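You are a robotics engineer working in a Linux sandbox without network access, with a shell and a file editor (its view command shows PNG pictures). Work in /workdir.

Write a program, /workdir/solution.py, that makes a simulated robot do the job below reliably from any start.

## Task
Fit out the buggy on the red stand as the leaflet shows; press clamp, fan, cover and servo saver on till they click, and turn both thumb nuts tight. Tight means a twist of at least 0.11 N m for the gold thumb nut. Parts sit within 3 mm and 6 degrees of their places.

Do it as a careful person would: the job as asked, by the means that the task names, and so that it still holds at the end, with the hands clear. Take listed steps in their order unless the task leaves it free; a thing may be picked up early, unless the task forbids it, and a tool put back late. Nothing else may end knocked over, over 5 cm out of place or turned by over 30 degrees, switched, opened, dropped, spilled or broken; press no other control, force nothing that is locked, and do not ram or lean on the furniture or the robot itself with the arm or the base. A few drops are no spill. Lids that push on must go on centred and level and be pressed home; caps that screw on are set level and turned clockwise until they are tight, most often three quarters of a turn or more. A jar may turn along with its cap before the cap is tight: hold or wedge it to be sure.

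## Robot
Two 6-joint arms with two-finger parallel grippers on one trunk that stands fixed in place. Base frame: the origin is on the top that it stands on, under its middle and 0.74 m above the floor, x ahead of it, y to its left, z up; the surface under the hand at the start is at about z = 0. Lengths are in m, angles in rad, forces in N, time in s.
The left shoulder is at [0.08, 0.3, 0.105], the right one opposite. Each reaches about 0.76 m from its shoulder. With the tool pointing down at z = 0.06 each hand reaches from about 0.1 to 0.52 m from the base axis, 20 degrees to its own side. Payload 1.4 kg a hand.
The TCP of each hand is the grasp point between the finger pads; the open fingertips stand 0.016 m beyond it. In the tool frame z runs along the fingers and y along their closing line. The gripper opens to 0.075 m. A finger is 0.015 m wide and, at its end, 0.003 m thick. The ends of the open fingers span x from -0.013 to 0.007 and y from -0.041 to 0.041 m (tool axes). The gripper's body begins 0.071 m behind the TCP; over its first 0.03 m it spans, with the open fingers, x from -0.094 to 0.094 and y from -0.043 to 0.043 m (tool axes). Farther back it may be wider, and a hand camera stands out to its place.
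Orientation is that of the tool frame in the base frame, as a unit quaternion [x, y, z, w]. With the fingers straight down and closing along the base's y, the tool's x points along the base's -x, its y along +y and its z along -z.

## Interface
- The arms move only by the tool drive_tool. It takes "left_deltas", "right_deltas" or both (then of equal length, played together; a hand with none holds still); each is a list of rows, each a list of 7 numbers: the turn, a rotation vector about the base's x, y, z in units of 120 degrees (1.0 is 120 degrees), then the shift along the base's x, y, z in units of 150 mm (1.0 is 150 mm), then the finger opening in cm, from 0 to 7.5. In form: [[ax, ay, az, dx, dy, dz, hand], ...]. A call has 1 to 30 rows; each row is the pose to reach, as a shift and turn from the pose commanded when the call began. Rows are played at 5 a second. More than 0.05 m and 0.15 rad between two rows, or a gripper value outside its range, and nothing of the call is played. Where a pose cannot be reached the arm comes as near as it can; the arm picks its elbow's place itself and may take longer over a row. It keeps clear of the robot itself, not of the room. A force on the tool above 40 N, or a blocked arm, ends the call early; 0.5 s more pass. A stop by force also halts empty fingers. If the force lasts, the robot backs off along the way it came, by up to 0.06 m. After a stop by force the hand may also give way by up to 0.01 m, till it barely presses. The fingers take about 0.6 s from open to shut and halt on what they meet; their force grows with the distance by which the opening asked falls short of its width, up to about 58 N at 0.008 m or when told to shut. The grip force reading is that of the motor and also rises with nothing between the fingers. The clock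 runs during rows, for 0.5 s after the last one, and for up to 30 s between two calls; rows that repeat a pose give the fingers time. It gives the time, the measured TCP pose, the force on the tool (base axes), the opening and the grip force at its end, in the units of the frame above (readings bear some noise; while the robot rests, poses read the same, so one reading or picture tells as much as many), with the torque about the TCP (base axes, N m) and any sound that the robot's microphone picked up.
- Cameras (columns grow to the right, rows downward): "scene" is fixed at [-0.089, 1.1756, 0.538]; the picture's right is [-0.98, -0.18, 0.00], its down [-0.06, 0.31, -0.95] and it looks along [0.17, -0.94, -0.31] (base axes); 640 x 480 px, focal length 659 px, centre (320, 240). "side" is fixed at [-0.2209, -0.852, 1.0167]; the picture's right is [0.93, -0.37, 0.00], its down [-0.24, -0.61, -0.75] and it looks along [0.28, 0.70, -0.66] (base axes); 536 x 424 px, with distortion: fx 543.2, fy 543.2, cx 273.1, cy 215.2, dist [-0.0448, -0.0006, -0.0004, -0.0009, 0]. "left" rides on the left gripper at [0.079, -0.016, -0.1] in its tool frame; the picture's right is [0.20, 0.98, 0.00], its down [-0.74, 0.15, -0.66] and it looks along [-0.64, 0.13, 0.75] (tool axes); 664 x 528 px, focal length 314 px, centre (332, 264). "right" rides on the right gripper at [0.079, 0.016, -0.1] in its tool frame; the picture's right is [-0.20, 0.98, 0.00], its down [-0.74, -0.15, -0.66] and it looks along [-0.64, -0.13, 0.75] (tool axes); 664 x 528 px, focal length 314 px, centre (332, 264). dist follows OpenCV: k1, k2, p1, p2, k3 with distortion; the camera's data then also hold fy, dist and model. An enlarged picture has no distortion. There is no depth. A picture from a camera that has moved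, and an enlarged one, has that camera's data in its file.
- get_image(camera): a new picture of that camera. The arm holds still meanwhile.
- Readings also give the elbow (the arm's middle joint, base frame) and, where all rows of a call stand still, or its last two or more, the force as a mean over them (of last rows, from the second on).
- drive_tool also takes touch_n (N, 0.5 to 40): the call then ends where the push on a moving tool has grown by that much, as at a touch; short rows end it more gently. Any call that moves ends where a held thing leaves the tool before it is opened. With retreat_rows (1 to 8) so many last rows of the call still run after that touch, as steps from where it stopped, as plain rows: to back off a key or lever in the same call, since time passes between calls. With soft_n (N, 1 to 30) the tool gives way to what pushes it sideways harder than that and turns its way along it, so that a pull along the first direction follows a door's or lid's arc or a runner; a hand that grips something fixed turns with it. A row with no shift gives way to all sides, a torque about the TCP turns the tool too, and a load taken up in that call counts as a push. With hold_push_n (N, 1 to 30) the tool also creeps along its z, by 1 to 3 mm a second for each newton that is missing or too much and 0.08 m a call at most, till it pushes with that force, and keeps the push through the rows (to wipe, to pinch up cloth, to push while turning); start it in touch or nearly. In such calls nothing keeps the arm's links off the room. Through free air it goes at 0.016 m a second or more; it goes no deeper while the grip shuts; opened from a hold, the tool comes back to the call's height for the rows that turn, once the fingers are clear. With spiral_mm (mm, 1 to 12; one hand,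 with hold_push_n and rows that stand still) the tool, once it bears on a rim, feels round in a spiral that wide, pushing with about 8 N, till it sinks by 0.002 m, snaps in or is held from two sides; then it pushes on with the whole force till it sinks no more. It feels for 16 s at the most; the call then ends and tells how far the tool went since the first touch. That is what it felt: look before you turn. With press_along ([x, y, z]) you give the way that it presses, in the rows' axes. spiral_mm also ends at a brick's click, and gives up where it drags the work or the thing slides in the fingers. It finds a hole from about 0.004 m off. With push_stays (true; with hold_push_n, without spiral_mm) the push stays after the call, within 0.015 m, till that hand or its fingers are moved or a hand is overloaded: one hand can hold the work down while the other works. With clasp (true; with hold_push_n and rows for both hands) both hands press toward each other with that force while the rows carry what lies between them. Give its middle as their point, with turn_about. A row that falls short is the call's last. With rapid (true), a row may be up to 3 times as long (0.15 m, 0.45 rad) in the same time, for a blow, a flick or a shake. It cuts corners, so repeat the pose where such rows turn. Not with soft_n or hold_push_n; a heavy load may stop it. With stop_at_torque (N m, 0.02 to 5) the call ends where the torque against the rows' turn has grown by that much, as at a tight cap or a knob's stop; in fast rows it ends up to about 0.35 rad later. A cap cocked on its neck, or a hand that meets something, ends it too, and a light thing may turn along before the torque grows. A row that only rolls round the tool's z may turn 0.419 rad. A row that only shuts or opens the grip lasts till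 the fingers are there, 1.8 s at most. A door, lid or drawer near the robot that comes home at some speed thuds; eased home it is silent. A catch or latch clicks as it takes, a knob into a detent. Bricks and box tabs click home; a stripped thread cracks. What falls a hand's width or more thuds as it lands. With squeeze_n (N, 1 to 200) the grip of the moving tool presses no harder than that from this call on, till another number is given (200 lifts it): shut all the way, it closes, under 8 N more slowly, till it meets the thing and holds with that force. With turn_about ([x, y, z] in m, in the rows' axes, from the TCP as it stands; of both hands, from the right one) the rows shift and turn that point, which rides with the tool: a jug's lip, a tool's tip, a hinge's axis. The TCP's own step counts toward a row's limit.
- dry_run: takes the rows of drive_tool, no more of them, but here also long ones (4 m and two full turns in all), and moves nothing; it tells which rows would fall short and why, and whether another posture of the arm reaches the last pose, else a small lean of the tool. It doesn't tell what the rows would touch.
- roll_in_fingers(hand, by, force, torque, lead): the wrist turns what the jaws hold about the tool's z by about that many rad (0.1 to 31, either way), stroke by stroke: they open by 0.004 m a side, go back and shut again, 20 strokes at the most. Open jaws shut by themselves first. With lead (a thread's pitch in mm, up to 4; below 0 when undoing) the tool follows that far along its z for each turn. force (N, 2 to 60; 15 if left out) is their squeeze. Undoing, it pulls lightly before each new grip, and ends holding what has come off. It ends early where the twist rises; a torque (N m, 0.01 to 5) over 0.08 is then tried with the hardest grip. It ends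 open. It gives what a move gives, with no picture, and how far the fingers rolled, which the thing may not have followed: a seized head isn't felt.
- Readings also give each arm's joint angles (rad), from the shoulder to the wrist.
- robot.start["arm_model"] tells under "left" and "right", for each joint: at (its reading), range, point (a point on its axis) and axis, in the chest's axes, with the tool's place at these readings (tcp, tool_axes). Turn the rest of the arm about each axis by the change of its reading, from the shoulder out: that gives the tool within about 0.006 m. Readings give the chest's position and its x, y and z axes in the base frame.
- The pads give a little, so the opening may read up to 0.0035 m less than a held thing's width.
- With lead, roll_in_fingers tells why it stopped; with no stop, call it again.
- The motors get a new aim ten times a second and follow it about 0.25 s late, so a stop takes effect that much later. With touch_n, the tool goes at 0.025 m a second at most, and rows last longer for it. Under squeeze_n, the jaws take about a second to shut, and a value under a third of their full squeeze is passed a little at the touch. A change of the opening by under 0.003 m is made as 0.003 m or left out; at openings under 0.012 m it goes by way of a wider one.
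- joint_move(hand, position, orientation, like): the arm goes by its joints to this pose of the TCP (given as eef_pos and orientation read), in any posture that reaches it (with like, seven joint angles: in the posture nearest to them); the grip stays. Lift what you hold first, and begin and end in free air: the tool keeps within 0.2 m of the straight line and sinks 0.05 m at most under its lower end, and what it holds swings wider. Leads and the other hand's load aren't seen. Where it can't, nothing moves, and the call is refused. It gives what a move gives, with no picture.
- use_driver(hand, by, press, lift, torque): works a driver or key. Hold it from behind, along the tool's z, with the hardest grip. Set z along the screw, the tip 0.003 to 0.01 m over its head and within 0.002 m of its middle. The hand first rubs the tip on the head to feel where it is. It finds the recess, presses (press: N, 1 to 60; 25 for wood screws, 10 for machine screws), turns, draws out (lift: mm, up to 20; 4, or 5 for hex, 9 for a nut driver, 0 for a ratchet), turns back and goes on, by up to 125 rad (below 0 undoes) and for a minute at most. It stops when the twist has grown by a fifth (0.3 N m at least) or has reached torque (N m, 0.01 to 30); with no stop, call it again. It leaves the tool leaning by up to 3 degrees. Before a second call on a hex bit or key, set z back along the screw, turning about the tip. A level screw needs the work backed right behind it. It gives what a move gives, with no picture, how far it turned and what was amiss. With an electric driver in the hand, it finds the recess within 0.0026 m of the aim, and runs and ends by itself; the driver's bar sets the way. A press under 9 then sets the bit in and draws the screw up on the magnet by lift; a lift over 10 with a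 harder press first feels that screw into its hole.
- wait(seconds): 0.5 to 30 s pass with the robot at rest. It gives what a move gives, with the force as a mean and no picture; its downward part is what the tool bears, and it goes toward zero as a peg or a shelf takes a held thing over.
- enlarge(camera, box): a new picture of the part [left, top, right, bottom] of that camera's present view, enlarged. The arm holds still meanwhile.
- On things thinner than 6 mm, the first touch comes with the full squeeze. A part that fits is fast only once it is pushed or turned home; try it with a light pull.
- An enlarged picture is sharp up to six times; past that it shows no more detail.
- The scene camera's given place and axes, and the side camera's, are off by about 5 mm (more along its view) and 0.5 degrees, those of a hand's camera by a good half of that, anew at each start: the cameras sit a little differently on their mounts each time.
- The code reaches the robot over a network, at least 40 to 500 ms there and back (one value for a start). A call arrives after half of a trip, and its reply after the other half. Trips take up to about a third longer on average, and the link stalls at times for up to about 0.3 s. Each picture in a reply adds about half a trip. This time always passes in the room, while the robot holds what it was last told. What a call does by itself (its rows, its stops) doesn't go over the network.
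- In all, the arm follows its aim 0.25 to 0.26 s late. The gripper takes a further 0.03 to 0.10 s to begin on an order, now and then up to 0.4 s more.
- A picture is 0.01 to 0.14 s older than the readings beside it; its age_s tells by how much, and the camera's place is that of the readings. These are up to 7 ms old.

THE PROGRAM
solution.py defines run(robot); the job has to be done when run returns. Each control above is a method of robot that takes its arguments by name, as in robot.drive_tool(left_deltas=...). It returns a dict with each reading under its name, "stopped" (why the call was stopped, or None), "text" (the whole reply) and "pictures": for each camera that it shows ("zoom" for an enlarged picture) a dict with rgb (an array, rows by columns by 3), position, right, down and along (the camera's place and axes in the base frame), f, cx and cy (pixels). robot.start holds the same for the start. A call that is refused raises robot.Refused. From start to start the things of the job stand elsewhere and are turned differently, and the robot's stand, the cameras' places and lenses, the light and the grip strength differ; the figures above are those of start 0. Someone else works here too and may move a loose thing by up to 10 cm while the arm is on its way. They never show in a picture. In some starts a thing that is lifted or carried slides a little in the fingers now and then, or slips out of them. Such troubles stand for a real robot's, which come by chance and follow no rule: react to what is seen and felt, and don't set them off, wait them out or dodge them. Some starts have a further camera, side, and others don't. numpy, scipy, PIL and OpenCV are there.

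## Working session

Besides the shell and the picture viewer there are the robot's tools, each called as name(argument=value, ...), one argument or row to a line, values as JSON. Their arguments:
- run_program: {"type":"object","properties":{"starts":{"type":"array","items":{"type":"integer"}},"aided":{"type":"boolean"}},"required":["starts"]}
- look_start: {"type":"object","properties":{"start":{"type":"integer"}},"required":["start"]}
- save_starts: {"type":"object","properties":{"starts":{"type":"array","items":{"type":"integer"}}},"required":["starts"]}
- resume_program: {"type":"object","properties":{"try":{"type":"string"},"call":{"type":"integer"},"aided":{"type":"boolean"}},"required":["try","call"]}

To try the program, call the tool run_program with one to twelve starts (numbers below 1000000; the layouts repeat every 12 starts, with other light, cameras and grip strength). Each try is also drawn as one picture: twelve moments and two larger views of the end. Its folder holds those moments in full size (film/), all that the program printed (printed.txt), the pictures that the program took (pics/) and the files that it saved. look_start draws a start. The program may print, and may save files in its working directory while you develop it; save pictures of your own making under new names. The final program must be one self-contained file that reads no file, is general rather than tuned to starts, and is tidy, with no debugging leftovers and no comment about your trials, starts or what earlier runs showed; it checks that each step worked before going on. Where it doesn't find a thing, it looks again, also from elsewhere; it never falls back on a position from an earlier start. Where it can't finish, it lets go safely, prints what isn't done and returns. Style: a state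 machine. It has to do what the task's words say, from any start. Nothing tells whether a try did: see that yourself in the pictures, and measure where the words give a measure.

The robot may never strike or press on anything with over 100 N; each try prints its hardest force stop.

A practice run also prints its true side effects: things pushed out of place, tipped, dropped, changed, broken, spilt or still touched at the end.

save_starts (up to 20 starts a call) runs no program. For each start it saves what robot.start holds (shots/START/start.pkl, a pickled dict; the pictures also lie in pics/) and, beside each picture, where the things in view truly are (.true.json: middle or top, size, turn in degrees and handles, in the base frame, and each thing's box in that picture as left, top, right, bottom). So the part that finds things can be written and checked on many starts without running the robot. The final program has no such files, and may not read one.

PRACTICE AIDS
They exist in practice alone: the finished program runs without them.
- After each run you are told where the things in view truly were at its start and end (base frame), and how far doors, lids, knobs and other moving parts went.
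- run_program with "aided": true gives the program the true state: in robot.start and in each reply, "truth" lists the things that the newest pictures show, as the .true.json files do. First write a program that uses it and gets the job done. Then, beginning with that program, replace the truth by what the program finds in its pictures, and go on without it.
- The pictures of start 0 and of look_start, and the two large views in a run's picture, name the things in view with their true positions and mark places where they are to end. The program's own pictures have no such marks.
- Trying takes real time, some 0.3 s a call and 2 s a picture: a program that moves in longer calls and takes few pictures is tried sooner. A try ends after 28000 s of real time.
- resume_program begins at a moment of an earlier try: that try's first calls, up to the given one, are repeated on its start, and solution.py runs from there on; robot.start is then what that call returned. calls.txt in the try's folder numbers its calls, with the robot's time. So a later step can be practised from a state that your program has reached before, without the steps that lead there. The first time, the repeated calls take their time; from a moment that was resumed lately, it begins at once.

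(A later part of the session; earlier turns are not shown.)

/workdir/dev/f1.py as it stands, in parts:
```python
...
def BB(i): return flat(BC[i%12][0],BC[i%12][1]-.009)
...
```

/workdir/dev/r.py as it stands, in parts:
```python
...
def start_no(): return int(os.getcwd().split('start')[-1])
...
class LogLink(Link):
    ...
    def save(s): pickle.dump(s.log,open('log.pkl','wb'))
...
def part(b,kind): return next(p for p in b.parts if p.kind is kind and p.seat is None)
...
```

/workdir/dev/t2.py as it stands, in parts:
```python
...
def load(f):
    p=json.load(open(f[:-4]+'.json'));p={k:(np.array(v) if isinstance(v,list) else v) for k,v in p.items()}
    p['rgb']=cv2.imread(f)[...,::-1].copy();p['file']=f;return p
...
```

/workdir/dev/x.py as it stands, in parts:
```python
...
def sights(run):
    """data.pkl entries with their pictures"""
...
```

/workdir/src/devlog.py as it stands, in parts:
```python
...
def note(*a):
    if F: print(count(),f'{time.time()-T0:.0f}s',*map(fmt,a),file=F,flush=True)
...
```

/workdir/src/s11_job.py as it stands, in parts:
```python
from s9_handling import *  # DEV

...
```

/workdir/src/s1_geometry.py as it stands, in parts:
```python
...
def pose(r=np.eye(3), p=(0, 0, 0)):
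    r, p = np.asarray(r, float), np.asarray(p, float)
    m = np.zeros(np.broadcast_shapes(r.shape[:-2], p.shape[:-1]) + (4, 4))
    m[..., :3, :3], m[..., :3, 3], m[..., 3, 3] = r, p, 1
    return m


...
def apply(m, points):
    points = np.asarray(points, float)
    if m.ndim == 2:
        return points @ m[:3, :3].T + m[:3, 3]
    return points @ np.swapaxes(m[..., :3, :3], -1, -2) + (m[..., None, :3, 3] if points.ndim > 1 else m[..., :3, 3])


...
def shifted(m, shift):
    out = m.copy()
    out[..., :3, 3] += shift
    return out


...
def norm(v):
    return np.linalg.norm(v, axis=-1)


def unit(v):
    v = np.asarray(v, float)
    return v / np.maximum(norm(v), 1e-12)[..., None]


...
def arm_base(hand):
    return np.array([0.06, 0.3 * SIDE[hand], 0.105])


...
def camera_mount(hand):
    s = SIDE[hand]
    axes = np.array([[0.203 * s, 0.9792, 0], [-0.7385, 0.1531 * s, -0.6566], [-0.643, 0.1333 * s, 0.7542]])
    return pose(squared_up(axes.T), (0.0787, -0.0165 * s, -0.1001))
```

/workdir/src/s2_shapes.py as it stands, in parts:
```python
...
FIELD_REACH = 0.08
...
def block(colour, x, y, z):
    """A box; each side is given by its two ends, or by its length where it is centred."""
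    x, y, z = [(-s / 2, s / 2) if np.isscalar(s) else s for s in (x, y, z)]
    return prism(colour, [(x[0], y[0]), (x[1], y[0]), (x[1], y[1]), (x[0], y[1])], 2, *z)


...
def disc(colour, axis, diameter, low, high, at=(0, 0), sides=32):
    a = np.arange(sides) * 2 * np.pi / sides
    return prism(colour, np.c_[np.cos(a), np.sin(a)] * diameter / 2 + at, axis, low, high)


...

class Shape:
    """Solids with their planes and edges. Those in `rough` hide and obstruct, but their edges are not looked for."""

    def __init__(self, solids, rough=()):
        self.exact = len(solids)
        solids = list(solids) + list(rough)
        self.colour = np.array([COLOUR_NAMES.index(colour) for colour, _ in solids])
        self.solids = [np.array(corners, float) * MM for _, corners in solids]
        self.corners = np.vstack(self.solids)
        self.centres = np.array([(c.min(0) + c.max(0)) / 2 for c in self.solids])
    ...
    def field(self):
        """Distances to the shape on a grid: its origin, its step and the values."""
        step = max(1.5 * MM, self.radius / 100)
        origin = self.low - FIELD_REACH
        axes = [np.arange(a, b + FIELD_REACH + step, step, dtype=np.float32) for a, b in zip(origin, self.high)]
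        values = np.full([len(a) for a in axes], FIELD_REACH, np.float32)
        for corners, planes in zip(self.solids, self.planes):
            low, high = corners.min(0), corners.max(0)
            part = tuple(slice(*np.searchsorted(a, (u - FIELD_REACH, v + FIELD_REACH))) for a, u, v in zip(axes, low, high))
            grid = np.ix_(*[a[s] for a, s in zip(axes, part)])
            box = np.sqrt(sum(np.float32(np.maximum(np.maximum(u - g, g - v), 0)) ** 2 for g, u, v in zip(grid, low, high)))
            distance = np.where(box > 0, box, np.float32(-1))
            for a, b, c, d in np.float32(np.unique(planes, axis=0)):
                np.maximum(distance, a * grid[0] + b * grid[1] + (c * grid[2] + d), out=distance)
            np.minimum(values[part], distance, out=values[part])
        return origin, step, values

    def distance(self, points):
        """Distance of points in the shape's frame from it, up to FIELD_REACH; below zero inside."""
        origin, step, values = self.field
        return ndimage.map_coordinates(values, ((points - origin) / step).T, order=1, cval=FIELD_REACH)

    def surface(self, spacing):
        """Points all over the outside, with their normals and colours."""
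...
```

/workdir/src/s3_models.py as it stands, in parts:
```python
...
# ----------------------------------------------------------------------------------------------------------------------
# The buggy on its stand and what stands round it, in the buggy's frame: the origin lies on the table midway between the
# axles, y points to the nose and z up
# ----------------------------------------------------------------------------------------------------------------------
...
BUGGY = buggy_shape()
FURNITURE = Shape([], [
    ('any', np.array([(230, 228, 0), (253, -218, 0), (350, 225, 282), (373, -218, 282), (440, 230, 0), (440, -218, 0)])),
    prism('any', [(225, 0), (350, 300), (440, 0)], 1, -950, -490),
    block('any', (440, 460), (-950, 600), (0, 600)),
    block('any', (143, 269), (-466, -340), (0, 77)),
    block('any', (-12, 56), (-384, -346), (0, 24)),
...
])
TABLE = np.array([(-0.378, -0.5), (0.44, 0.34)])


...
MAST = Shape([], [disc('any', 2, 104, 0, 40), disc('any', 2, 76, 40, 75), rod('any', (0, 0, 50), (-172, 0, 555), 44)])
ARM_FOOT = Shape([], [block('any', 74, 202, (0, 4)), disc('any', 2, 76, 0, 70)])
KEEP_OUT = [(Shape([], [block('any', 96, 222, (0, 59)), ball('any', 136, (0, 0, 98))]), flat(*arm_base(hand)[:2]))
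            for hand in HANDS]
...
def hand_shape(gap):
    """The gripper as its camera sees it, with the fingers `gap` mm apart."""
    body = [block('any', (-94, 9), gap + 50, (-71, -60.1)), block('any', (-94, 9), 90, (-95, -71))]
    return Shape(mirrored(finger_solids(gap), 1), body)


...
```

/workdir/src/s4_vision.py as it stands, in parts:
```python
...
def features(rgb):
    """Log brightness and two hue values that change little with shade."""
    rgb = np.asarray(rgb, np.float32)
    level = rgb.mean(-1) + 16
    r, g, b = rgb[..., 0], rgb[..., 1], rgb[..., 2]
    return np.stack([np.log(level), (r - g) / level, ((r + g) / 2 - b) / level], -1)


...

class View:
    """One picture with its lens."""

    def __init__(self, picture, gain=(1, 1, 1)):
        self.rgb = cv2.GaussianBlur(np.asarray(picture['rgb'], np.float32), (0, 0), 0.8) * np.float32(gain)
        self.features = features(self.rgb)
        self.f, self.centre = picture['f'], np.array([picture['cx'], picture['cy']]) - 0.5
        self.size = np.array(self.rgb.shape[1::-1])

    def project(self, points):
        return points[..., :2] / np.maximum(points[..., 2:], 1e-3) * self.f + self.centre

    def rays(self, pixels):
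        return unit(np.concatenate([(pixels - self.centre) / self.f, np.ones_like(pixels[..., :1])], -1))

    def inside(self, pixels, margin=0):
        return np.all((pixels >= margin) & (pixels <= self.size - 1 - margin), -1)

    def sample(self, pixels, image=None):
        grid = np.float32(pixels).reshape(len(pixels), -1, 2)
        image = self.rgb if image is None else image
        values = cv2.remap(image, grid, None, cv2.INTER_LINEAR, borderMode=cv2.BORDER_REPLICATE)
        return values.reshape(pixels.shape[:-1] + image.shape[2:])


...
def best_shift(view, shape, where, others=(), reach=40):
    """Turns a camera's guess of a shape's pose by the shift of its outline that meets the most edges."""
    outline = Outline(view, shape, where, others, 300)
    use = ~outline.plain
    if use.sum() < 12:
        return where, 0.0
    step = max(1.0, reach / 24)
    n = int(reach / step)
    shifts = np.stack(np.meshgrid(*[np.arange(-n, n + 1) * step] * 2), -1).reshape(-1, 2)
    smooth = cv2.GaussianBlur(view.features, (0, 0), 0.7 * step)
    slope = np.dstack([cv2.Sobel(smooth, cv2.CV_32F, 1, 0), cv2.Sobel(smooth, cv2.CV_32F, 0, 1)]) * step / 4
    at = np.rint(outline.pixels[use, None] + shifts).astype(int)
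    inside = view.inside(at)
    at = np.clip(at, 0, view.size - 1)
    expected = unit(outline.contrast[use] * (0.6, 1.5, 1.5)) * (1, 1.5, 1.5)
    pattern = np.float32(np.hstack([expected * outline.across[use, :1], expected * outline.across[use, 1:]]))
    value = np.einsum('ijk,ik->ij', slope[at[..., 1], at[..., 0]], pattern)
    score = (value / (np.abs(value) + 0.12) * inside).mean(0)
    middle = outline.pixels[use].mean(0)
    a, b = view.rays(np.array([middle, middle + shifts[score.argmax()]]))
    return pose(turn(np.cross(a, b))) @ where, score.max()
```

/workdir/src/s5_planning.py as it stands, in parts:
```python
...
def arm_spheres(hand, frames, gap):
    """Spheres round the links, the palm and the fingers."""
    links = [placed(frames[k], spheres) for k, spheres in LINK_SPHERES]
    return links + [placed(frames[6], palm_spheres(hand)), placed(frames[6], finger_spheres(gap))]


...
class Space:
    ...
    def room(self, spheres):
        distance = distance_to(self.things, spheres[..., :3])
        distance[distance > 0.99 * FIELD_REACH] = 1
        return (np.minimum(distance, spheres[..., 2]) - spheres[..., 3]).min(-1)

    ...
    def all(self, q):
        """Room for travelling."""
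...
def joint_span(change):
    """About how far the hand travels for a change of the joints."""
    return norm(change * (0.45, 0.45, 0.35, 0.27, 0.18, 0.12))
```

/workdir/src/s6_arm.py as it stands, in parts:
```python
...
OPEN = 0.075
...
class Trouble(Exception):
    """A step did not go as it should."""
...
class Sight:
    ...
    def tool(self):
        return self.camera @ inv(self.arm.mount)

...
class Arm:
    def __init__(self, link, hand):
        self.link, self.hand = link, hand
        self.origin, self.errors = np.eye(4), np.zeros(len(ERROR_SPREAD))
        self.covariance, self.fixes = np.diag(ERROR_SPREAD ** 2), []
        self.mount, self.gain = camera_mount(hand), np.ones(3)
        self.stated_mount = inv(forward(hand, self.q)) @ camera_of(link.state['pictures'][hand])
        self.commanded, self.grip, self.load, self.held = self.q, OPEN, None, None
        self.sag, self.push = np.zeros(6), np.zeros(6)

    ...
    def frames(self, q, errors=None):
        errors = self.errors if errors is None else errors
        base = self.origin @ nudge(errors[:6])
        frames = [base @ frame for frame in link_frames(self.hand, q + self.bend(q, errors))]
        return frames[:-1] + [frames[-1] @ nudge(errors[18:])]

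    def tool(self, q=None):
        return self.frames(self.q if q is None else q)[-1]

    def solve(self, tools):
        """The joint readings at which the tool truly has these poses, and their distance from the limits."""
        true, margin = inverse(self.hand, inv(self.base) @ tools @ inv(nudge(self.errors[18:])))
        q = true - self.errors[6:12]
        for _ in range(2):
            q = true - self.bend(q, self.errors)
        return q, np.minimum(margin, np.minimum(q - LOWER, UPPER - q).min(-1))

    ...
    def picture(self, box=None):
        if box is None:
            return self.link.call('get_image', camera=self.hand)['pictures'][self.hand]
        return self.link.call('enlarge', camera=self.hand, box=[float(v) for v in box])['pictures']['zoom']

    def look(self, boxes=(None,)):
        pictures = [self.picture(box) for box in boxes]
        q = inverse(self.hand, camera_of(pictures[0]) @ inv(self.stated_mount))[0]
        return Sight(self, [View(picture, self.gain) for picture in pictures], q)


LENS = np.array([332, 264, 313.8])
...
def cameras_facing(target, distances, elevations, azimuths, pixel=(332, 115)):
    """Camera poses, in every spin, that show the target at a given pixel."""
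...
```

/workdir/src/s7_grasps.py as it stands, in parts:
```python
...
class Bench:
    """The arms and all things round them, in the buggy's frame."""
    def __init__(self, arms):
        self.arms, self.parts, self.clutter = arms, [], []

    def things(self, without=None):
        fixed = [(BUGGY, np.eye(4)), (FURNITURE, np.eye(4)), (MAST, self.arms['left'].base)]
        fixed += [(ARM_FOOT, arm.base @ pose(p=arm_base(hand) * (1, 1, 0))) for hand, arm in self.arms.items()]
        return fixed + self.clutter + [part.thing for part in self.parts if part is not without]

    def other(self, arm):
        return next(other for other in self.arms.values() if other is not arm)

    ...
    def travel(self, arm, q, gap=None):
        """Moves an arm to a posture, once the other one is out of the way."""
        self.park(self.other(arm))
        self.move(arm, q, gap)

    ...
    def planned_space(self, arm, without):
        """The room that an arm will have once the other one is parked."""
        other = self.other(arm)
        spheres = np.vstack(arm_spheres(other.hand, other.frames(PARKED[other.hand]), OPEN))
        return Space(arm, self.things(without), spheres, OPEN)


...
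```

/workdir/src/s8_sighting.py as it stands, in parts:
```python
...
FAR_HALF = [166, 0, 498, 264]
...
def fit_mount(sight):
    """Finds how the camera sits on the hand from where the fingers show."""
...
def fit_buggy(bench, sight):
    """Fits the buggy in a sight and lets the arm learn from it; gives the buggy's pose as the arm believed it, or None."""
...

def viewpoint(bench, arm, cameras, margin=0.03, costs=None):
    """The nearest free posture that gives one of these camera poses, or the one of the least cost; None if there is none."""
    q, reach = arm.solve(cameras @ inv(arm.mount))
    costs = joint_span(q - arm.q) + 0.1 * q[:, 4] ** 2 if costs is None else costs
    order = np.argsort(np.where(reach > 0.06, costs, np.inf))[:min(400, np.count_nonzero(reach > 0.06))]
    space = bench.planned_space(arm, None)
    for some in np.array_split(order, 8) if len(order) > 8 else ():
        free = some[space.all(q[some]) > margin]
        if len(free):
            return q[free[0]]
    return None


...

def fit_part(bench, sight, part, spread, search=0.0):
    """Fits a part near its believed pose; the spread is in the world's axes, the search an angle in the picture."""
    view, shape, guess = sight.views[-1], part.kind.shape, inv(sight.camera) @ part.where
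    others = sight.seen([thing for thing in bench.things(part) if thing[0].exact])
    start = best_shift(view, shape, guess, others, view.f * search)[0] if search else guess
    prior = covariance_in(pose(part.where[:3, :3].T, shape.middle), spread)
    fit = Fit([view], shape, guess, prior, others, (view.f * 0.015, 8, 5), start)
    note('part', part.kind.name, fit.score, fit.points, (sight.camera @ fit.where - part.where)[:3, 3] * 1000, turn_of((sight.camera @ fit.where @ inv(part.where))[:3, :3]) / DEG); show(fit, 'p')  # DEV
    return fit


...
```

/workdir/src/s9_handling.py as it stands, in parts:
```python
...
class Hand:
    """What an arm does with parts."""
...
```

```bash
cd /workdir; grep -av "buggy\|CHECKP" runs/028_start11/out.txt | cut -c1-200
```

```text
276 8s MOVE thumb nut left 0 0 > 0 0 True tip [0 0 4.0] w 20.0
279 16s part thumb nut 0.76 316 [-0.44 -0.38 -0.69] [-0.03 0.05 0.36]
279 16s    truth thumb nut at [108.0 272.0 6.0] yaw 70.0 tilt 0 | error [-0.44 -0.38 -0.69] 0.36
284 18s grip [-0.33 -0.1 1.6] 18.7 20.0 49.8 [1.7 -0.7 -1.2]
285 18s lifted 18.7 [0.2 -0.2 -1.6] [0.04 -0 -0.32]
288 22s load thumb nut 0.55 288 [0.42 0.05 0.35] [-0.13 0.5 0.04]
291 25s load thumb nut 0.68 241 [-0.21 0.18 0.15] [-0.1 0.21 0.11]
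291 25s    truth thumb nut at [-35.0 -81.0 90.0] yaw 15.0 tilt 1 | error [-0.58 -0.6 -1.12] -0.03
297 29s hop [-0.05 -0.05 0] [-1.93 0.11 5.9 0.05 0.45 0.08] [0.9 -1.3 1.8]
298 30s sunk [-2.41 -0.84 2.74 -0.12 0.29 -0.04] [1.2 -3.1 3.7]
308 41s stroke 0 0 29 [-0.07 0.02 0.05] truth [-36. -80.  80.] yaw 72.0 tilt 0
314 49s stroke 1 0 29 [-0.02 -0.02 0.06] truth [-36. -80.  80.] yaw -144.0 tilt 0
319 57s stroke 2 0 29 [-0.05 0.06 0.06] truth [-36. -80.  79.] yaw -5.0 tilt 0
325 67s stroke 3 0 29 [-0.03 -0.04 0.06] truth [-36. -80.  79.] yaw 142.0 tilt 0
330 76s stroke 4 0 29 [-0.07 0.05 0.04] truth [-36. -80.  78.] yaw -69.0 tilt 0
335 87s stroke 5 0 29 [0.05 -0.02 0.06] truth [-36. -80.  78.] yaw 79.0 tilt 0
342 98s stroke 6 0 29 [0.02 -0.04 0.07] truth [-37. -80.  77.] yaw -136.0 tilt 0
347 108s stroke 7 0 29 [-0.19 0 0.05] truth [-37. -80.  77.] yaw 7.0 tilt 0
351 117s stroke 8 0 29 [0.09 0.04 0.03] truth [-37. -80.  76.] yaw 145.0 tilt 0
356 126s stroke 9 0 29 [-0.15 -0.03 0.05] truth [-37. -80.  76.] yaw -68.0 tilt 0
361 132s    HEARD None stopped in row 5 (left hand): the torque grew by the amount asked; the commanded pose is now the measured one
362 132s stroke 10 1 4 [-0.04 0 -0.01] truth [-36. -80.  76.] yaw -89.0 tilt 0
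367 135s    HEARD None stopped in row 3 (left hand): the torque grew by the amount asked; the commanded pose is now the measured one
368 136s stroke 11 2 1 [0.01 0.02 0] truth [-36. -80.  76.] yaw -98.0 tilt 0
372 140s part thumb nut 0.97 226 [0.42 0.4 -1.07] [-0.04 0.05 0.17]
372 140s    truth thumb nut at [-36.0 -80.0 76.0] yaw -8.0 tilt 0 | error [0.42 0.41 -1.07] -6.8
373 150s MOVE thumb nut right 7.8 6.0 > 0.29 6.0 [-145.0 -30.0] tip [0 0 6.0] w 20.0
376 155s part thumb nut 0 0 [-0 0 0] [0 0 -0]
376 155s TROUBLE the thumb nut is not where it was
378 156s found thumb nut [114.0 -132.0 0]
379 169s MOVE thumb nut right 7.8 6.0 > 0.29 6.0 [-145.0 -30.0] tip [0 0 6.0] w 20.0
381 172s part thumb nut 0 0 [-0 0 0] [0 0 0]
381 172s TROUBLE the thumb nut is not where it was
```

save_starts(
  starts=[12,13,14,15,16,17,18,19,20,21,22,23,24,25,26,27,28,29,30,31],
)

```text
shots/12: start.pkl, pics/000_scene.true.json, pics/000_right.true.json, pics/000_left.true.json, pics/000_side.true.json
start 13: the simulator could not run this start; take another
shots/14: start.pkl, pics/000_scene.true.json, pics/000_right.true.json, pics/000_left.true.json, pics/000_side.true.json
shots/15: start.pkl, pics/000_scene.true.json, pics/000_right.true.json, pics/000_left.true.json, pics/000_side.true.json
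shots/16: start.pkl, pics/000_scene.true.json, pics/000_right.true.json, pics/000_left.true.json, pics/000_side.true.json
shots/17: start.pkl, pics/000_scene.true.json, pics/000_right.true.json, pics/000_left.true.json, pics/000_side.true.json
shots/18: start.pkl, pics/000_scene.true.json, pics/000_right.true.json, pics/000_left.true.json, pics/000_side.true.json
shots/19: start.pkl, pics/000_scene.true.json, pics/000_right.true.json, pics/000_left.true.json, pics/000_side.true.json
shots/20: start.pkl, pics/000_scene.true.json, pics/000_right.true.json, pics/000_left.true.json, pics/000_side.true.json
shots/21: start.pkl, pics/000_scene.true.json, pics/000_right.true.json, pics/000_left.true.json, pics/000_side.true.json
shots/22: start.pkl, pics/000_scene.true.json, pics/000_right.true.json, pics/000_left.true.json, pics/000_side.true.json
shots/23: start.pkl, pics/000_scene.true.json, pics/000_right.true.json, pics/000_left.true.json, pics/000_side.true.json
shots/24: start.pkl, pics/000_scene.true.json, pics/000_right.true.json, pics/000_left.true.json, pics/000_side.true.json
start 25: the simulator could not run this start; take another
shots/26: start.pkl, pics/000_scene.true.json, pics/000_right.true.json, pics/000_left.true.json, pics/000_side.true.json
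shots/27: start.pkl, pics/000_scene.true.json, pics/000_right.true.json, pics/000_left.true.json, pics/000_side.true.json
shots/28: start.pkl, pics/000_scene.true.json, pics/000_right.true.json, pics/000_left.true.json, pics/000_side.true.json
shots/29: start.pkl, pics/000_scene.true.json, pics/000_right.true.json, pics/000_left.true.json, pics/000_side.true.json
shots/30: start.pkl, pics/000_scene.true.json, pics/000_right.true.json, pics/000_left.true.json, pics/000_side.true.json
shots/31: start.pkl, pics/000_scene.true.json, pics/000_right.true.json, pics/000_left.true.json, pics/000_side.true.json
```

```bash
cd /workdir
python - <<'E'
import pickle,numpy as np
for i in range(32):
    s=pickle.load(open(f'shots/{i}/start.pkl','rb'))
    print(i,' | '.join(f"{k} {p['rgb'].shape[1]}x{p['rgb'].shape[0]} f{p['f']:.0f} {np.round(p['position'],2) if k in('scene','side') else (round(p['cx']),round(p['cy']))} {'D' if p.get('dist') is not None else ''}" for k,p in s['pictures'].items()),np.round(s['left_eef_pos'],2),np.round(s['chest position'],3))
E
```

```text
0 scene 640x480 f659 [-0.09  1.18  0.54]  | right 664x528 f314 (332, 264)  | left 664x528 f314 (332, 264)  | side 536x424 f543 [-0.22 -0.85  1.02] D [0.4  0.29 0.12] [0.    0.    0.105]
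1 scene 640x480 f507 [0.11 1.11 0.36]  | right 664x528 f314 (332, 264)  | left 664x528 f314 (332, 264)  | side 536x424 f543 [ 0.09 -0.38  0.98] D [0.19 0.62 0.12] [0.    0.    0.105]
2 scene 640x480 f659 [-0.12  1.11  0.65]  | right 664x528 f314 (332, 264)  | left 664x528 f314 (332, 264)  | side 536x424 f543 [-0.71 -1.03  1.08] D [0.4  0.29 0.12] [-0.     0.     0.105]
3 scene 640x480 f659 [-0.05 -0.07  1.04]  | right 664x528 f314 (332, 264)  | left 664x528 f314 (332, 264)  | side 536x424 f543 [-0.27 -1.03  1.37] D [0.4  0.29 0.12] [-0.    -0.     0.105]
4 scene 640x480 f629 [0.24 0.83 0.45]  | right 664x528 f314 (332, 264)  | left 664x528 f314 (332, 264)  | side 536x424 f543 [-0.24  0.65  1.14] D [0.4  0.29 0.12] [-0.    -0.     0.105]
5 scene 640x480 f659 [0.47 1.3  0.39]  | right 664x528 f314 (332, 264)  | left 664x528 f314 (332, 264)  | side 536x424 f423 [0.1  0.37 1.05] D [0.4  0.29 0.12] [-0.     0.     0.105]
6 scene 640x480 f573 [0.15 0.84 0.55]  | right 664x528 f314 (332, 264)  | left 664x528 f314 (332, 264)  | side 536x424 f458 [ 0.07 -0.46  0.9 ] D [0.4  0.29 0.12] [ 0.    -0.     0.105]
7 scene 640x480 f547 [0.13 1.05 0.51]  | right 664x528 f314 (332, 264)  | left 664x528 f314 (332, 264)  | side 536x424 f543 [ 0.67 -0.57  0.7 ] D [0.4  0.29 0.12] [-0.     0.     0.105]
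8 scene 640x480 f560 [ 0.14 -0.19  1.  ]  | right 664x528 f314 (332, 264)  | left 664x528 f314 (332, 264)  | side 536x424 f543 [ 0.45 -0.83  1.01] D [0.4  0.3  0.12] [-0.     0.     0.105]
9 scene 640x480 f558 [0.35 0.82 0.52]  | right 664x528 f314 (332, 264)  | left 664x528 f314 (332, 264)  | side 536x424 f543 [-0.24  0.71  1.14] D [0.4  0.29 0.12] [-0.    -0.     0.105]
10 scene 640x480 f581 [0.16 0.84 0.34]  | right 664x528 f314 (332, 264)  | left 664x528 f314 (332, 264)  | side 536x424 f429 [-0.11  0.1   0.99] D [0.4  0.29 0.12] [ 0.    -0.     0.105]
11 scene 640x480 f659 [0.04 1.13 0.64]  | right 664x528 f314 (332, 264)  | left 664x528 f314 (332, 264)  | side 536x424 f520 [-0.05 -0.05  1.04] D [0.4  0.29 0.13] [-0.     0.     0.105]
12 scene 640x480 f659 [-0.71  1.28  0.79]  | right 664x528 f314 (332, 264)  | left 664x528 f314 (332, 264)  | side 536x424 f543 [-0.04  0.87  1.07] D [0.4  0.29 0.12] [-0.    -0.     0.105]Traceback (most recent call last):
  File "<stdin>", line 3, in <module>
FileNotFoundError: [Errno 2] No such file or directory: 'shots/13/start.pkl'
```

```bash
cd /workdir; cat > dev/truths.py <<'E'
import json,glob,os
def truths(i):
    T={}
    for f in glob.glob(f'/workdir/shots/{i}/pics/*.true.json'):
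        d=json.load(open(f));d=d if isinstance(d,list) else d.get('things',d)
        for t in d: T[t['name'],tuple(t['centre']) if 'gold' in t['name'] else 0]=t
    return list(T.values())
STARTS=sorted(int(os.path.basename(os.path.dirname(f))) for f in glob.glob('/workdir/shots/*/start.pkl'))
E
python - <<'E'
import sys;sys.path.insert(0,'dev')
from truths import *
import pickle,numpy as np
for i in sorted(STARTS,key=lambda i:(i%12,i)):
    T=truths(i);s=pickle.load(open(f'shots/{i}/start.pkl','rb'))
    g=lambda n:[(t['centre'][:2],t.get('yaw')) for t in T if n in t['name']][:1]
    print(i,g('chassis'),g('silver'),g('buggy leaflet'),list(s['pictures'])[3:],np.round(s['left_eef_pos'],2),np.round(s['right_eef_pos'],2),s['pictures']['left']['f'])
E
```

```text
0 [] [([0.443, -0.128], 143.0)] [] ['side'] [0.4  0.29 0.12] [ 0.39 -0.3   0.13] 313.8
12 [] [([0.443, -0.128], 143.0)] [] ['side'] [0.4  0.29 0.12] [ 0.4  -0.3   0.12] 313.8
24 [] [([0.443, -0.128], 143.0)] [] ['side'] [0.4  0.29 0.12] [ 0.4  -0.3   0.13] 313.8
1 [] [([0.455, 0.148], -167.0)] [] ['side'] [0.19 0.62 0.12] [ 0.4  -0.29  0.12] 313.8
2 [] [([0.51, -0.198], 6.0)] [] ['side'] [0.4  0.29 0.12] [ 0.4  -0.29  0.12] 313.8
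14 [] [([0.51, -0.198], 6.0)] [] ['side'] [0.4  0.29 0.12] [ 0.4  -0.29  0.12] 313.8
26 [] [([0.51, -0.198], 6.0)] [] ['side'] [0.4  0.29 0.12] [ 0.4  -0.29  0.12] 313.8
3 [] [([0.49, 0.076], -179.0)] [] ['side'] [0.4  0.29 0.12] [ 0.4  -0.3   0.12] 313.8
15 [] [([0.49, 0.076], -179.0)] [] ['side'] [0.4  0.29 0.12] [ 0.4  -0.3   0.12] 313.8
27 [] [([0.49, 0.076], -179.0)] [] ['side'] [0.4  0.29 0.12] [ 0.4  -0.3   0.12] 313.8
4 [] [([0.417, -0.024], -165.0)] [] ['side'] [0.4  0.29 0.12] [ 0.4  -0.3   0.12] 313.8
16 [] [([0.417, -0.024], -165.0)] [] ['side'] [0.39 0.29 0.12] [ 0.4  -0.29  0.12] 313.8
28 [] [([0.417, -0.024], -165.0)] [] ['side'] [0.4  0.29 0.12] [ 0.4  -0.3   0.12] 313.8
5 [([0.32, 0.204], -90.0)] [([0.143, 0.093], -133.0)] [] ['side'] [0.4  0.29 0.12] [ 0.4  -0.29  0.12] 313.8
17 [([0.32, 0.204], -90.0)] [([0.143, 0.093], -133.0)] [] ['side'] [0.4  0.29 0.12] [ 0.4  -0.29  0.12] 313.8
29 [([0.32, 0.204], -90.0)] [([0.143, 0.093], -133.0)] [] ['side'] [0.4  0.29 0.12] [ 0.4  -0.29  0.12] 313.8
6 [] [([0.585, -0.146], -88.0)] [] ['side'] [0.4  0.29 0.12] [ 0.4  -0.3   0.12] 313.8
18 [] [([0.585, -0.146], -88.0)] [] ['side'] [0.4  0.29 0.12] [ 0.4  -0.29  0.12] 313.8
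30 [] [([0.585, -0.146], -88.0)] [] ['side'] [0.4  0.29 0.12] [ 0.4  -0.29  0.12] 313.8
7 [([0.32, 0.304], -90.0)] [([0.359, 0.091], 157.0)] [] ['side'] [0.4  0.29 0.12] [ 0.4  -0.29  0.12] 313.8
19 [([0.32, 0.304], -90.0)] [([0.359, 0.091], 157.0)] [] ['side'] [0.4  0.29 0.12] [ 0.4  -0.29  0.12] 313.8
31 [([0.32, 0.304], -90.0)] [([0.359, 0.091], 157.0)] [] ['side'] [0.4  0.29 0.12] [ 0.4  -0.29  0.12] 313.8
8 [] [([0.438, -0.06], 67.0)] [] ['side'] [0.4  0.3  0.12] [ 0.4  -0.29  0.12] 313.8
20 [] [([0.438, -0.06], 67.0)] [] ['side'] [0.4  0.3  0.12] [ 0.4  -0.29  0.12] 313.8
9 [] [([0.415, -0.186], 94.0)] [] ['side'] [0.4  0.29 0.12] [ 0.4  -0.3   0.12] 313.8
21 [] [([0.415, -0.186], 94.0)] [] ['side'] [0.4  0.29 0.12] [ 0.4  -0.29  0.12] 313.8
10 [] [([0.412, -0.019], 138.0)] [] ['side'] [0.4  0.29 0.12] [ 0.4  -0.3   0.12] 313.8
22 [] [([0.412, -0.019], 138.0)] [] ['side'] [0.4  0.29 0.12] [ 0.4  -0.29  0.12] 313.8
11 [] [([0.269, -0.157], -8.0)] [] ['side'] [0.4  0.29 0.13] [ 0.4  -0.3   0.13] 313.8
23 [] [([0.269, -0.157], -8.0)] [] ['side'] [0.4  0.29 0.13] [ 0.4  -0.3   0.13] 313.8
```

```bash
cd /workdir; python - <<'E'
s=open('src/s3_models.py').read()
a=s.index("FURNITURE = Shape([], [");b=s.index("TABLE = np.array")
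s=s[:a]+s[b:]
s=s.replace("TABLE = np.array([(-0.378, -0.5), (0.44, 0.34)])\n","")
s=s.replace("# The buggy on its stand and what stands round it, in the buggy's frame: the origin lies on the table midway between the\n# axles, y points to the nose and z up",
"# The buggy on its stand, in the buggy's frame: the origin lies on the table midway between the axles, y points to the\n# nose and z up")
s=s.replace("ARM_FOOT = Shape([], [block('any', 74, 202, (0, 4)), disc('any', 2, 76, 0, 70)])","ARM_FOOT = Shape([], [block('any', 74, 202, (0, 4)), disc('any', 2, 76, 0, 70)])\nSHOULDER = Shape([], [disc('any', 2, 96, 60, 150, sides=12)])")
open('src/s3_models.py','w').write(s)

s=open('src/s2_shapes.py').read()
s=s.replace('''class Shape:
    """Solids with''','''class Body:
    """Something that takes room. Its field holds the distances to it on a grid: the origin, the step and the values."""

    def distance(self, points):
        """Distance of points in the body's frame from it, up to FIELD_REACH; below zero inside."""
        origin, step, values = self.field
        return ndimage.map_coordinates(values, ((points - origin) / step).T, order=1, cval=FIELD_REACH)


class Relief(Body):
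    """Things of unknown shape, given by their heights on a grid."""

    exact, solids = 0, ()

    def __init__(self, origin, step, heights):
        full = heights[..., None] > np.arange(int((heights.max() + FIELD_REACH) / step) + 2) * step + 1e-4
        values = ndimage.distance_transform_edt(~full) - ndimage.distance_transform_edt(full) + full - 0.5
        self.field = origin, step, np.float32(np.minimum(values * step, FIELD_REACH))
        self.low, self.high = origin, origin + np.array(full.shape) * step
        self.middle = (self.low + self.high) / 2


class Shape(Body):
    """Solids with''')
s=s.replace('''    def distance(self, points):
        """Distance of points in the shape's frame from it, up to FIELD_REACH; below zero inside."""
        origin, step, values = self.field
        return ndimage.map_coordinates(values, ((points - origin) / step).T, order=1, cval=FIELD_REACH)

''','')
s=s.replace('''        """Distances to the shape on a grid: its origin, its step and the values."""\n''','')
open('src/s2_shapes.py','w').write(s)

s=open('src/s7_grasps.py').read()
s=s.replace("fixed = [(BUGGY, np.eye(4)), (FURNITURE, np.eye(4)), (MAST, self.arms['left'].base)]","fixed = [(BUGGY, np.eye(4)), (MAST, self.arms['left'].base)]")
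open('src/s7_grasps.py','w').write(s)
E
grep -n "TABLE\|FURNITURE" src/*.py dev/r.py dev/x.py dev/g*.py; cat dev/g1.py dev/g5.py dev/g2.py dev/mont.py
```

```text
src/s7_grasps.py:263:    room = np.minimum(room, np.minimum(points[:, :2] - TABLE[0], TABLE[1] - points[:, :2]).min(1))
dev/x.py:18:    things=[(BUGGY,np.eye(4)),(FURNITURE,np.eye(4)),(MAST,O)]+[(ARM_FOOT,O@flat(.06,.3*s)) for s in(1,-1)]
dev/x.py:96:    return L,A,[(BUGGY,np.eye(4)),(FURNITURE,np.eye(4)),(MAST,O)]+[(ARM_FOOT,O@flat(.06,.3*s)) for s in(1,-1)],extra
from x import *
from s7_grasps import *
import json
class Fake:
    def __init__(s,st): s.start=st
def truth_of(i):
    T={}
    for f in glob.glob(f'/workdir/shots/{i}/pics/*.true.json'):
        for t in json.load(open(f))['things']:
            if 'size' in t: T[t['name'],tuple(t['centre'])]=t
    return list(T.values())
def bench_of(i):
    st=pickle.load(open(f'/workdir/shots/{i}/start.pkl','rb'));L=Link(Fake(st));A={h:Arm(L,h) for h in HANDS}
    for a in A.values(): a.origin=inv(BB(i))
    b=Bench(A);b.parts=[Part(k,w) for k,w in true_parts(truth_of(i),i)];b.parts.sort(key=lambda p:KIT.index(p.kind));return b
def opts(b,p,where,seated=False): return [Options(b.planned_space(a,p),p.kind,where,seated) for a in b.arms.values()]
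def lean(h): return round(np.degrees(np.arccos(min(1,-h.tool[2,2]))))
def bring(b,p,goals):
    s=''
    for n in range(4):
        m=next_move(b,p,opts(b,p,p.where),goals())
        if m is None: return s+' NO MOVE',None
        s+=f' [{m[0].arm.hand[0]} {m[0].cost:.1f}/{lean(m[0])} > {m[1].cost:.1f}/{lean(m[1])}'+(']' if m[2] else f' at {(m[1].where[:2,3]*1000).round()}]')
        if m[2]: return s,m[1]
        p.where=resting(p.kind,m[1].where)
    return s+' LOOP',None
def graspable(b,p): return min(cheapest(o.costs,o.hold)[0] for o in opts(b,p,p.where))
if __name__=='__main__':
  for i in eval(sys.argv[1]):
    b=bench_of(i);nuts=0;print('layout',i);strap=next(p for p in b.parts if p.kind is STRAP)
    for p in b.parts:
        t=time.time();seat=p.kind.seats[nuts if p.kind is NUT else 0];nuts+=p.kind is NUT;s=''
        for q in [p] if p.kind is not STRAP else [q for q in b.parts if q.kind is NUT]:
          for n in range(3):
            if graspable(b,q)<WORST_HOLD: break
            ch=strokes(b,q,strap)[:90]
            if not ch: s+=' NO STROKE';break
            r,h=bring(b,strap,lambda:[Sweeps(b.planned_space(a,strap),q,ch) for a in b.arms.values()]);s+=f' RAKE {q.kind.name} {(q.middle[:2]*1000).round()}'+r
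            if h is None: break
            q.where=shifted(q.where,h.shift-unit(h.shift)*.006);s+=f' to {(q.middle[:2]*1000).round()}'
        r,h=bring(b,p,lambda:opts(b,p,seat,True))
        print(f'  {p.kind.name[:8]:8s}',s+r,f'{time.time()-t:.0f}s',flush=True)
        if p.kind is not NUT or 1: p.where=seat
from g1 import *
for i in eval(sys.argv[1]):
    b=bench_of(i);nuts=0;s=f'L{i}'
    for p in b.parts:
        seat=p.kind.seats[nuts if p.kind is NUT else 0];nuts+=p.kind is NUT
        c=[cheapest(o.costs,o.hold) for o in opts(b,p,p.where)];m=min(x[0] for x in c)
        if m>2.5: s+=f'\n    {p.kind.name[:9]} {(p.middle[:2]*1000).round()} '+' '.join(f'{x[0]:.1f}'+(f'/{lean(x[1])}' if x[1] else '') for x in c)
        p.where=seat
    print(s,flush=True)
from g1 import *
BALL=lambda r:Shape([],[('hand',unit(np.random.default_rng(0).normal(size=(60,3)))*r)])
def render(things,target,az,el,dist=.5,size=(480,400),f=900,spheres=None):
    aim=rot(2,az*DEG)@rot(1,-np.pi/2-el*DEG)@rot(2,np.pi/2);cam=pose(aim,target-dist*aim[:,2])
    u,v=np.meshgrid(np.arange(size[0])-size[0]/2,np.arange(size[1])-size[1]/2);rays=unit(np.stack([u,v,0*u+f],-1).reshape(-1,3))
    out=[]
    for r in np.array_split(rays,24):
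        d,c,n,t=cast([(s,inv(cam)@w) for s,w in things],r);col=np.array([(110,110,120) if k=='any' else COLOURS[k] for k in COLOUR_NAMES],float)[c]
        if spheres is not None:
            C=apply(inv(cam),spheres[:,:3]);al=r@C.T;h=spheres[:,3]**2-((C**2).sum(1)-al**2);e=np.where((h>0)&(al>0),al-np.sqrt(np.maximum(h,0)),np.inf);k=e.argmin(1);e=e.min(1);m=e<d
            n[m]=unit(r[m]*e[m,None]-C[k[m]]);col[m]=(60,140,60);t[m]=0
        out.append(np.where(t[:,None]<0,col*1.4,(col+25)*(0.6+0.9*np.abs(n@unit([.3,-.5,-1])))[:,None]))
    return np.clip(np.vstack(out),0,255).reshape(size[1],size[0],3)[...,::-1].astype(np.uint8).copy()
if __name__=='__main__':
  ims=[]
  for i,name,k in [(0,'rece',0),(2,'fan',0),(2,'pack',0),(3,'speed',0),(4,'pack',0),(4,'thumb',0),(5,'pack',0),(5,'thumb',0),(6,'clamp',0),(6,'thumb',0),(7,'rece',0),(7,'servo sa',0),(8,'motor',0),(10,'servo',0),(10,'thumb',0),(11,'speed',0),(11,'servo',0),(11,'strap',0),(8,'fan',0),(4,'speed',0)]:
    b=bench_of(i);ps=[p for p in b.parts if p.kind.name.startswith(name)];p=ps[k]
    if name=='thumb': p=min(ps,key=lambda p:distance_to(b.things(p),p.middle[None]+Z*.03)[0])
    im=render(b.things(),p.middle,180,89.9,1.0,(380,380),1100);cv2.circle(im,(190,190),4,(0,255,0),-1)
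    cv2.putText(im,f'{i} {name} {(p.middle[:2]*1000).round()}',(5,20),0,.6,(0,255,255),2);ims.append(im)
    for q in b.parts[:b.parts.index(p)]: q.where=q.kind.seats[0]
    s=f'{i} {name}'
    for h,a in b.arms.items():
        sp=b.planned_space(a,p);T,W,_=grasps(p.kind);T=p.where@T;q,m=a.solve(T);ok=m>.02;s+=f' | {h[0]} d={norm((p.middle-apply(a.base,arm_base(h)))[:2]):.2f} ik {ok.sum()}'
        if ok.any():
            sp.gap=W.max()+.012;ok&=sp.body(q)>.002;s+=f' body {ok.sum()}';ok&=np.array([sp.fingers(t[None],w+.006)[0]>.0005 if o else False for t,w,o in zip(T,W,ok)]);s+=f' fing {ok.sum()}'
    print(s)
  mont(ims,'pics/a.png',5,380)
import cv2,numpy as np,sys,os
def mont(files,out,cols=3,w=640):
    ims=[]
    for f in files:
        im=cv2.imread(f) if isinstance(f,str) else f
        h=int(w*0.795);s=min(w/im.shape[1],h/im.shape[0]);im=cv2.resize(im,None,fx=s,fy=s,interpolation=cv2.INTER_AREA if s<1 else cv2.INTER_CUBIC)
        c=np.zeros((h,w,3),np.uint8);c[:im.shape[0],:im.shape[1]]=im[:h,:w]
        if isinstance(f,str): cv2.putText(c,os.path.basename(f)[:-4],(3,14),0,0.5,(0,255,255),1)
        ims.append(c)
    while len(ims)%cols: ims.append(np.zeros_like(ims[0]))
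    cv2.imwrite(out,np.vstack([np.hstack(ims[i:i+cols]) for i in range(0,len(ims),cols)]))
if __name__=='__main__':
    mont(sys.argv[3:],'/workdir/pics/a.png',int(sys.argv[1]),int(sys.argv[2]))
```

```bash
cd /workdir; python - <<'E'
s=open('src/s4_vision.py').read()
a=s.index("class View:");b=s.index("    def sample(self")
s=s[:a]+'''class Lens:
    def __init__(self, f, centre, size):
        self.f, self.centre, self.size = f, np.array(centre) - 0.5, np.array(size)

    def project(self, points):
        return points[..., :2] / np.maximum(points[..., 2:], 0.005) * self.f + self.centre

    def rays(self, pixels):
        return unit(np.concatenate([(pixels - self.centre) / self.f, np.ones_like(pixels[..., :1])], -1))

    def inside(self, pixels, margin=0):
        return np.all((pixels >= margin) & (pixels <= self.size - 1 - margin), -1)

    def pick(self, image, points, outside=0):
        """The values of an image at the pixels that show points given in the camera's frame."""
        pixels = np.int32(self.project(points) + 0.5)
        column, row = np.clip(pixels[..., 0], 0, self.size[0] - 1), np.clip(pixels[..., 1], 0, self.size[1] - 1)
        return np.where((column == pixels[..., 0]) & (row == pixels[..., 1]) & (points[..., 2] > 0), image[row, column], outside)

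    def cover(self, things, spheres=()):
        """The pixels that (shape, pose) pairs and spheres take up, all given in the camera's frame."""
        mask = np.zeros(self.size[::-1], np.uint8)
        for shape, where in things:
            seen = apply(where, shape.corners)
            pixels, ends = np.int32(np.rint(self.project(seen))), np.cumsum([0] + [len(solid) for solid in shape.solids])
            for first, last in zip(ends, ends[1:]):
                if seen[first:last, 2].max() > 0.02:
                    cv2.fillConvexPoly(mask, cv2.convexHull(pixels[first:last]), 1)
        for sphere in spheres:
            if sphere[2] > max(sphere[3], 0.4 * norm(sphere[:3])):
                radius = self.f * sphere[3] * norm(sphere[:3]) / sphere[2] ** 2
                cv2.circle(mask, np.int32(self.project(sphere[:3])).tolist(), int(radius), 1, -1)
        return mask


class View(Lens):
    """One picture, freed of distortion."""

    def __init__(self, picture):
        rgb = np.asarray(picture['rgb'], np.uint8)
        super().__init__(picture['f'], (picture['cx'], picture['cy']), rgb.shape[1::-1])
        if picture.get('dist') is not None:
            given, plain = [np.array([[self.f, 0, self.centre[0]], [0, fy, self.centre[1]], [0, 0, 1]])
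                            for fy in (picture.get('fy', self.f), self.f)]
            rgb = cv2.undistort(rgb, given, np.array(picture['dist'], float), None, plain)
        self.rgb = cv2.GaussianBlur(np.float32(rgb), (0, 0), 0.8)

'''+s[b:]
s=s.replace("smooth = cv2.GaussianBlur(view.features, (0, 0), 0.7 * step)","smooth = cv2.GaussianBlur(features(view.rgb), (0, 0), 0.7 * step)")
s=s.replace('''    def sample(self, pixels, image=None):
        grid = np.float32(pixels).reshape(len(pixels), -1, 2)
        image = self.rgb if image is None else image
        values = cv2.remap(image, grid, None, cv2.INTER_LINEAR, borderMode=cv2.BORDER_REPLICATE)
        return values.reshape(pixels.shape[:-1] + image.shape[2:])''','''    def sample(self, pixels):
        grid = np.float32(pixels).reshape(len(pixels), -1, 2)
        values = cv2.remap(self.rgb, grid, None, cv2.INTER_LINEAR, borderMode=cv2.BORDER_REPLICATE)
        return values.reshape(pixels.shape[:-1] + (3,))''')
open('src/s4_vision.py','w').write(s)
s=open('src/s6_arm.py').read()
s=s.replace("self.mount, self.gain = camera_mount(hand), np.ones(3)","self.mount = camera_mount(hand)").replace("View(picture, self.gain)","View(picture)")
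open('src/s6_arm.py','w').write(s)

s=open('src/s7_grasps.py').read()
s=s.replace('''    def other(self, arm):''','''    def screens(self, arm, q, camera, lens, things=()):
        """The pixels of a hand's picture that the robot, the buggy and some further things take up."""
        other = self.other(arm)
        spheres = np.vstack(arm_spheres(other.hand, other.frames(other.q), OPEN) + arm_spheres(arm.hand, arm.frames(q), 0)[:2])
        spheres[:, :3] = apply(inv(camera), spheres[:, :3])
        seen = [(shape, inv(camera) @ where) for shape, where in self.fixtures() + list(things)]
        return lens.cover(seen + [(hand_shape(round(arm.gap / MM)), inv(arm.mount))], spheres)

    def other(self, arm):''')
s=s.replace('''    def things(self, without=None):
        fixed = [(BUGGY, np.eye(4)), (MAST, self.arms['left'].base)]
        fixed += [(ARM_FOOT, arm.base @ pose(p=arm_base(hand) * (1, 1, 0))) for hand, arm in self.arms.items()]
        return fixed + self.clutter + [part.thing for part in self.parts if part is not without]''','''    def fixtures(self):
        feet = [(ARM_FOOT, arm.base @ pose(p=arm_base(hand) * (1, 1, 0))) for hand, arm in self.arms.items()]
        return [(BUGGY, np.eye(4)), (MAST, self.arms['left'].base), *feet]

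    def things(self, without=None):
        return self.fixtures() + [self.table.clutter] + [part.thing for part in self.parts if part is not without]''')
s=s.replace("self.arms, self.parts, self.clutter = arms, [], []","self.arms, self.parts, self.table = arms, [], None\n        self.random = np.random.default_rng(0)")
open('src/s7_grasps.py','w').write(s)
s=open('src/s3_models.py').read()
s=s.replace("\nSHOULDER = Shape([], [disc('any', 2, 96, 60, 150, sides=12)])","").replace("disc('any', 2, 76, 0, 70)])","disc('any', 2, 76, 0, 130)])")
open('src/s3_models.py','w').write(s)

s=open('src/s8_sighting.py').read()
a=s.index("def viewpoint(");b=s.index("def fit_part(")
s=s[:a]+'''def free_views(bench, arm, targets, distances, elevations, margin, count):
    """Some postures, drawn by chance, in which the arm's camera faces one of the targets and the arm has room."""
    azimuths = np.arange(12) * 30 * DEG + bench.random.random()
    cameras = cameras_facing(np.zeros(3), distances, np.radians(elevations), azimuths)
    cameras = shifted(bench.random.choice(cameras, 4000), bench.random.choice(targets, 4000))
    q, reach = arm.solve(cameras @ inv(arm.mount))
    q, space, found = q[reach > 0.06], bench.planned_space(arm, None), []
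    for first in range(0, len(q), 100):
        if len(found) < count:
            found += list(q[first:first + 100][space.all(q[first:first + 100]) > margin])
    return found[:count]


def calibrate(bench, arm, fixes):
    """Shows the arm the buggy from several sides, till it knows where its hand truly is; yields the sights."""
    for _ in range(3 * fixes):
        if len(arm.fixes) >= fixes:
            return
        if len(arm.fixes) < 2:
            views = free_views(bench, arm, [Z * 0.05], [0.3, 0.33], [50, 65, 80], 0.05, 30)
        else:
            targets = bench.random.uniform((-0.06, -0.1, 0.05), (0.06, 0.1, 0.05), (30, 3))
            views = free_views(bench, arm, targets, [0.2, 0.24, 0.3], [35, 45, 55, 70, 85], 0.035, 30)
        if views:
            known = np.array([q for q, *_ in arm.fixes] or [arm.q])
            sign = 1 if arm.fixes else -1
            bench.travel(arm, max(views, key=lambda q: sign * norm(known - q).min()), OPEN)
            sight = arm.look([None, FAR_HALF])
            if not arm.fixes:
                fit_mount(sight)
            if fit_buggy(bench, sight) is not None:
                yield sight
    raise Trouble(f'the {arm.hand} camera does not make out the buggy')


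'''+s[b:]
open('src/s8_sighting.py','w').write(s)
E
cat > src/s10_finder.py <<'E'
from s9_handling import *  # DEV

# ----------------------------------------------------------------------------------------------------------------------
# The table: how high unknown things may stand on it, and where it has been seen
# ----------------------------------------------------------------------------------------------------------------------
CELL = 0.008
SMALL_LENS = Lens(LENS[2] / 3, LENS[:2] / 3, np.int32(LENS[:2] / 1.5))


class Table:
    def __init__(self, base):
        """Till the table is seen, all ahead of the arms' feet counts as piled up, and more so towards the back."""
        grid = np.stack(np.meshgrid(np.arange(-0.16, 0.8, CELL), np.arange(-0.85, 0.9, CELL), 0, indexing='ij'), -1)[:, :, 0]
        ahead = grid[..., 0]
        self.base, self.corner, self.cells = base, grid[0, 0], apply(base, grid)
        self.heights = np.where(ahead > 0.14, np.clip(0.12 + 2.2 * (ahead - 0.47), 0.12, 0.5), 0)
        reach = np.min([norm((grid - arm_base(hand))[..., :2]) for hand in HANDS], 0)
        self.zone = (ahead > -0.03) & (ahead < 0.66) & (reach < 0.62) & (norm(self.cells) < 0.46)
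        self.zone &= BUGGY.distance(self.cells.reshape(-1, 3)).reshape(ahead.shape) > 0.005
        self.looks = np.zeros(ahead.shape)
        self.clutter = Relief(self.corner, CELL, self.heights), base

    def count_look(self, camera, lens, screened):
        self.looks += clearness(camera, lens, screened, self.cells + Z * 0.006)


def clearness(camera, lens, screened, points):
    """How well points show in a picture, from 0 to 1."""
    seen = apply(inv(camera), points)
    return (1 - lens.pick(screened, seen, 1)) * np.clip(2.4 - 4 * norm(seen), 0, 1)


def best_view(bench, arm, points, worth, distances, elevations):
    """The posture from which the most of some points show, and their worth."""
    targets = bench.random.choice(points, 200, p=worth / worth.sum())
    best = 0, None
    for q in free_views(bench, arm, targets, distances, elevations, 0.035, 60):
        camera = arm.tool(q) @ arm.mount
        gain = worth @ clearness(camera, SMALL_LENS, bench.screens(arm, q, camera, SMALL_LENS), points)
        best = max(best, (gain / (1 + joint_span(q - arm.q)), q), key=lambda choice: choice[0])
    return best
E
sed -i 's/^from s9_handling import \*  # DEV/from s10_finder import *  # DEV/' src/s11_job.py
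sed -i 's/^from s9_handling import \*/from s10_finder import */' dev/r.py
cat > solution.py <<'E'
import sys; sys.path.insert(0,'/workdir/dev')
from r import *
def run(robot):
    L=LogLink(robot);A={h:Arm(L,h) for h in HANDS};b=Bench(A);O=inv(BB(start_no()));D=[];devlog.PICS=False
    for a in A.values(): a.origin=O
    T=b.table=Table(O)
    def keep(s):
        v=s.views[0];m=b.screens(s.arm,s.q,s.camera,v);T.count_look(s.camera,v,m)
        D.append(dict(hand=s.arm.hand,q=s.q,camera=s.camera,located=s.located,mask=m,n=len(L.log),rgb=np.uint8(v.rgb+.5),gap=s.gap))
        note('wanted',(np.clip(2-T.looks,0,2)[T.zone]**2).sum()/4,(T.looks[T.zone]<.3).sum(),T.zone.sum())
    try:
        for a in list(A.values())[::-1]:
            for s in calibrate(b,a,5): keep(s)
        for a in A.values():
            for k in range(6):
                w=np.clip(2-T.looks,0,2)[T.zone]**2/4;P=T.cells[T.zone]+Z*.006
                g,q=best_view(b,a,P[w>0],w[w>0],[.25,.33,.42],[30,45,60,75,88]);note('gain',g)
                if g<40: break
                b.travel(a,q);s=a.look();fit_buggy(b,s);keep(s)
    except Exception: traceback.print_exc(file=devlog.F)
    pickle.dump(dict(D=D,truth=list(L.seen.values()),bench=b),open('survey.pkl','wb'));L.save()
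E
sed -i 's/things=\[(BUGGY,np.eye(4)),(FURNITURE,np.eye(4)),/things=[(BUGGY,np.eye(4)),/' dev/x.py; python dev/dry.py 0
```

```text
first call: drive_tool
```

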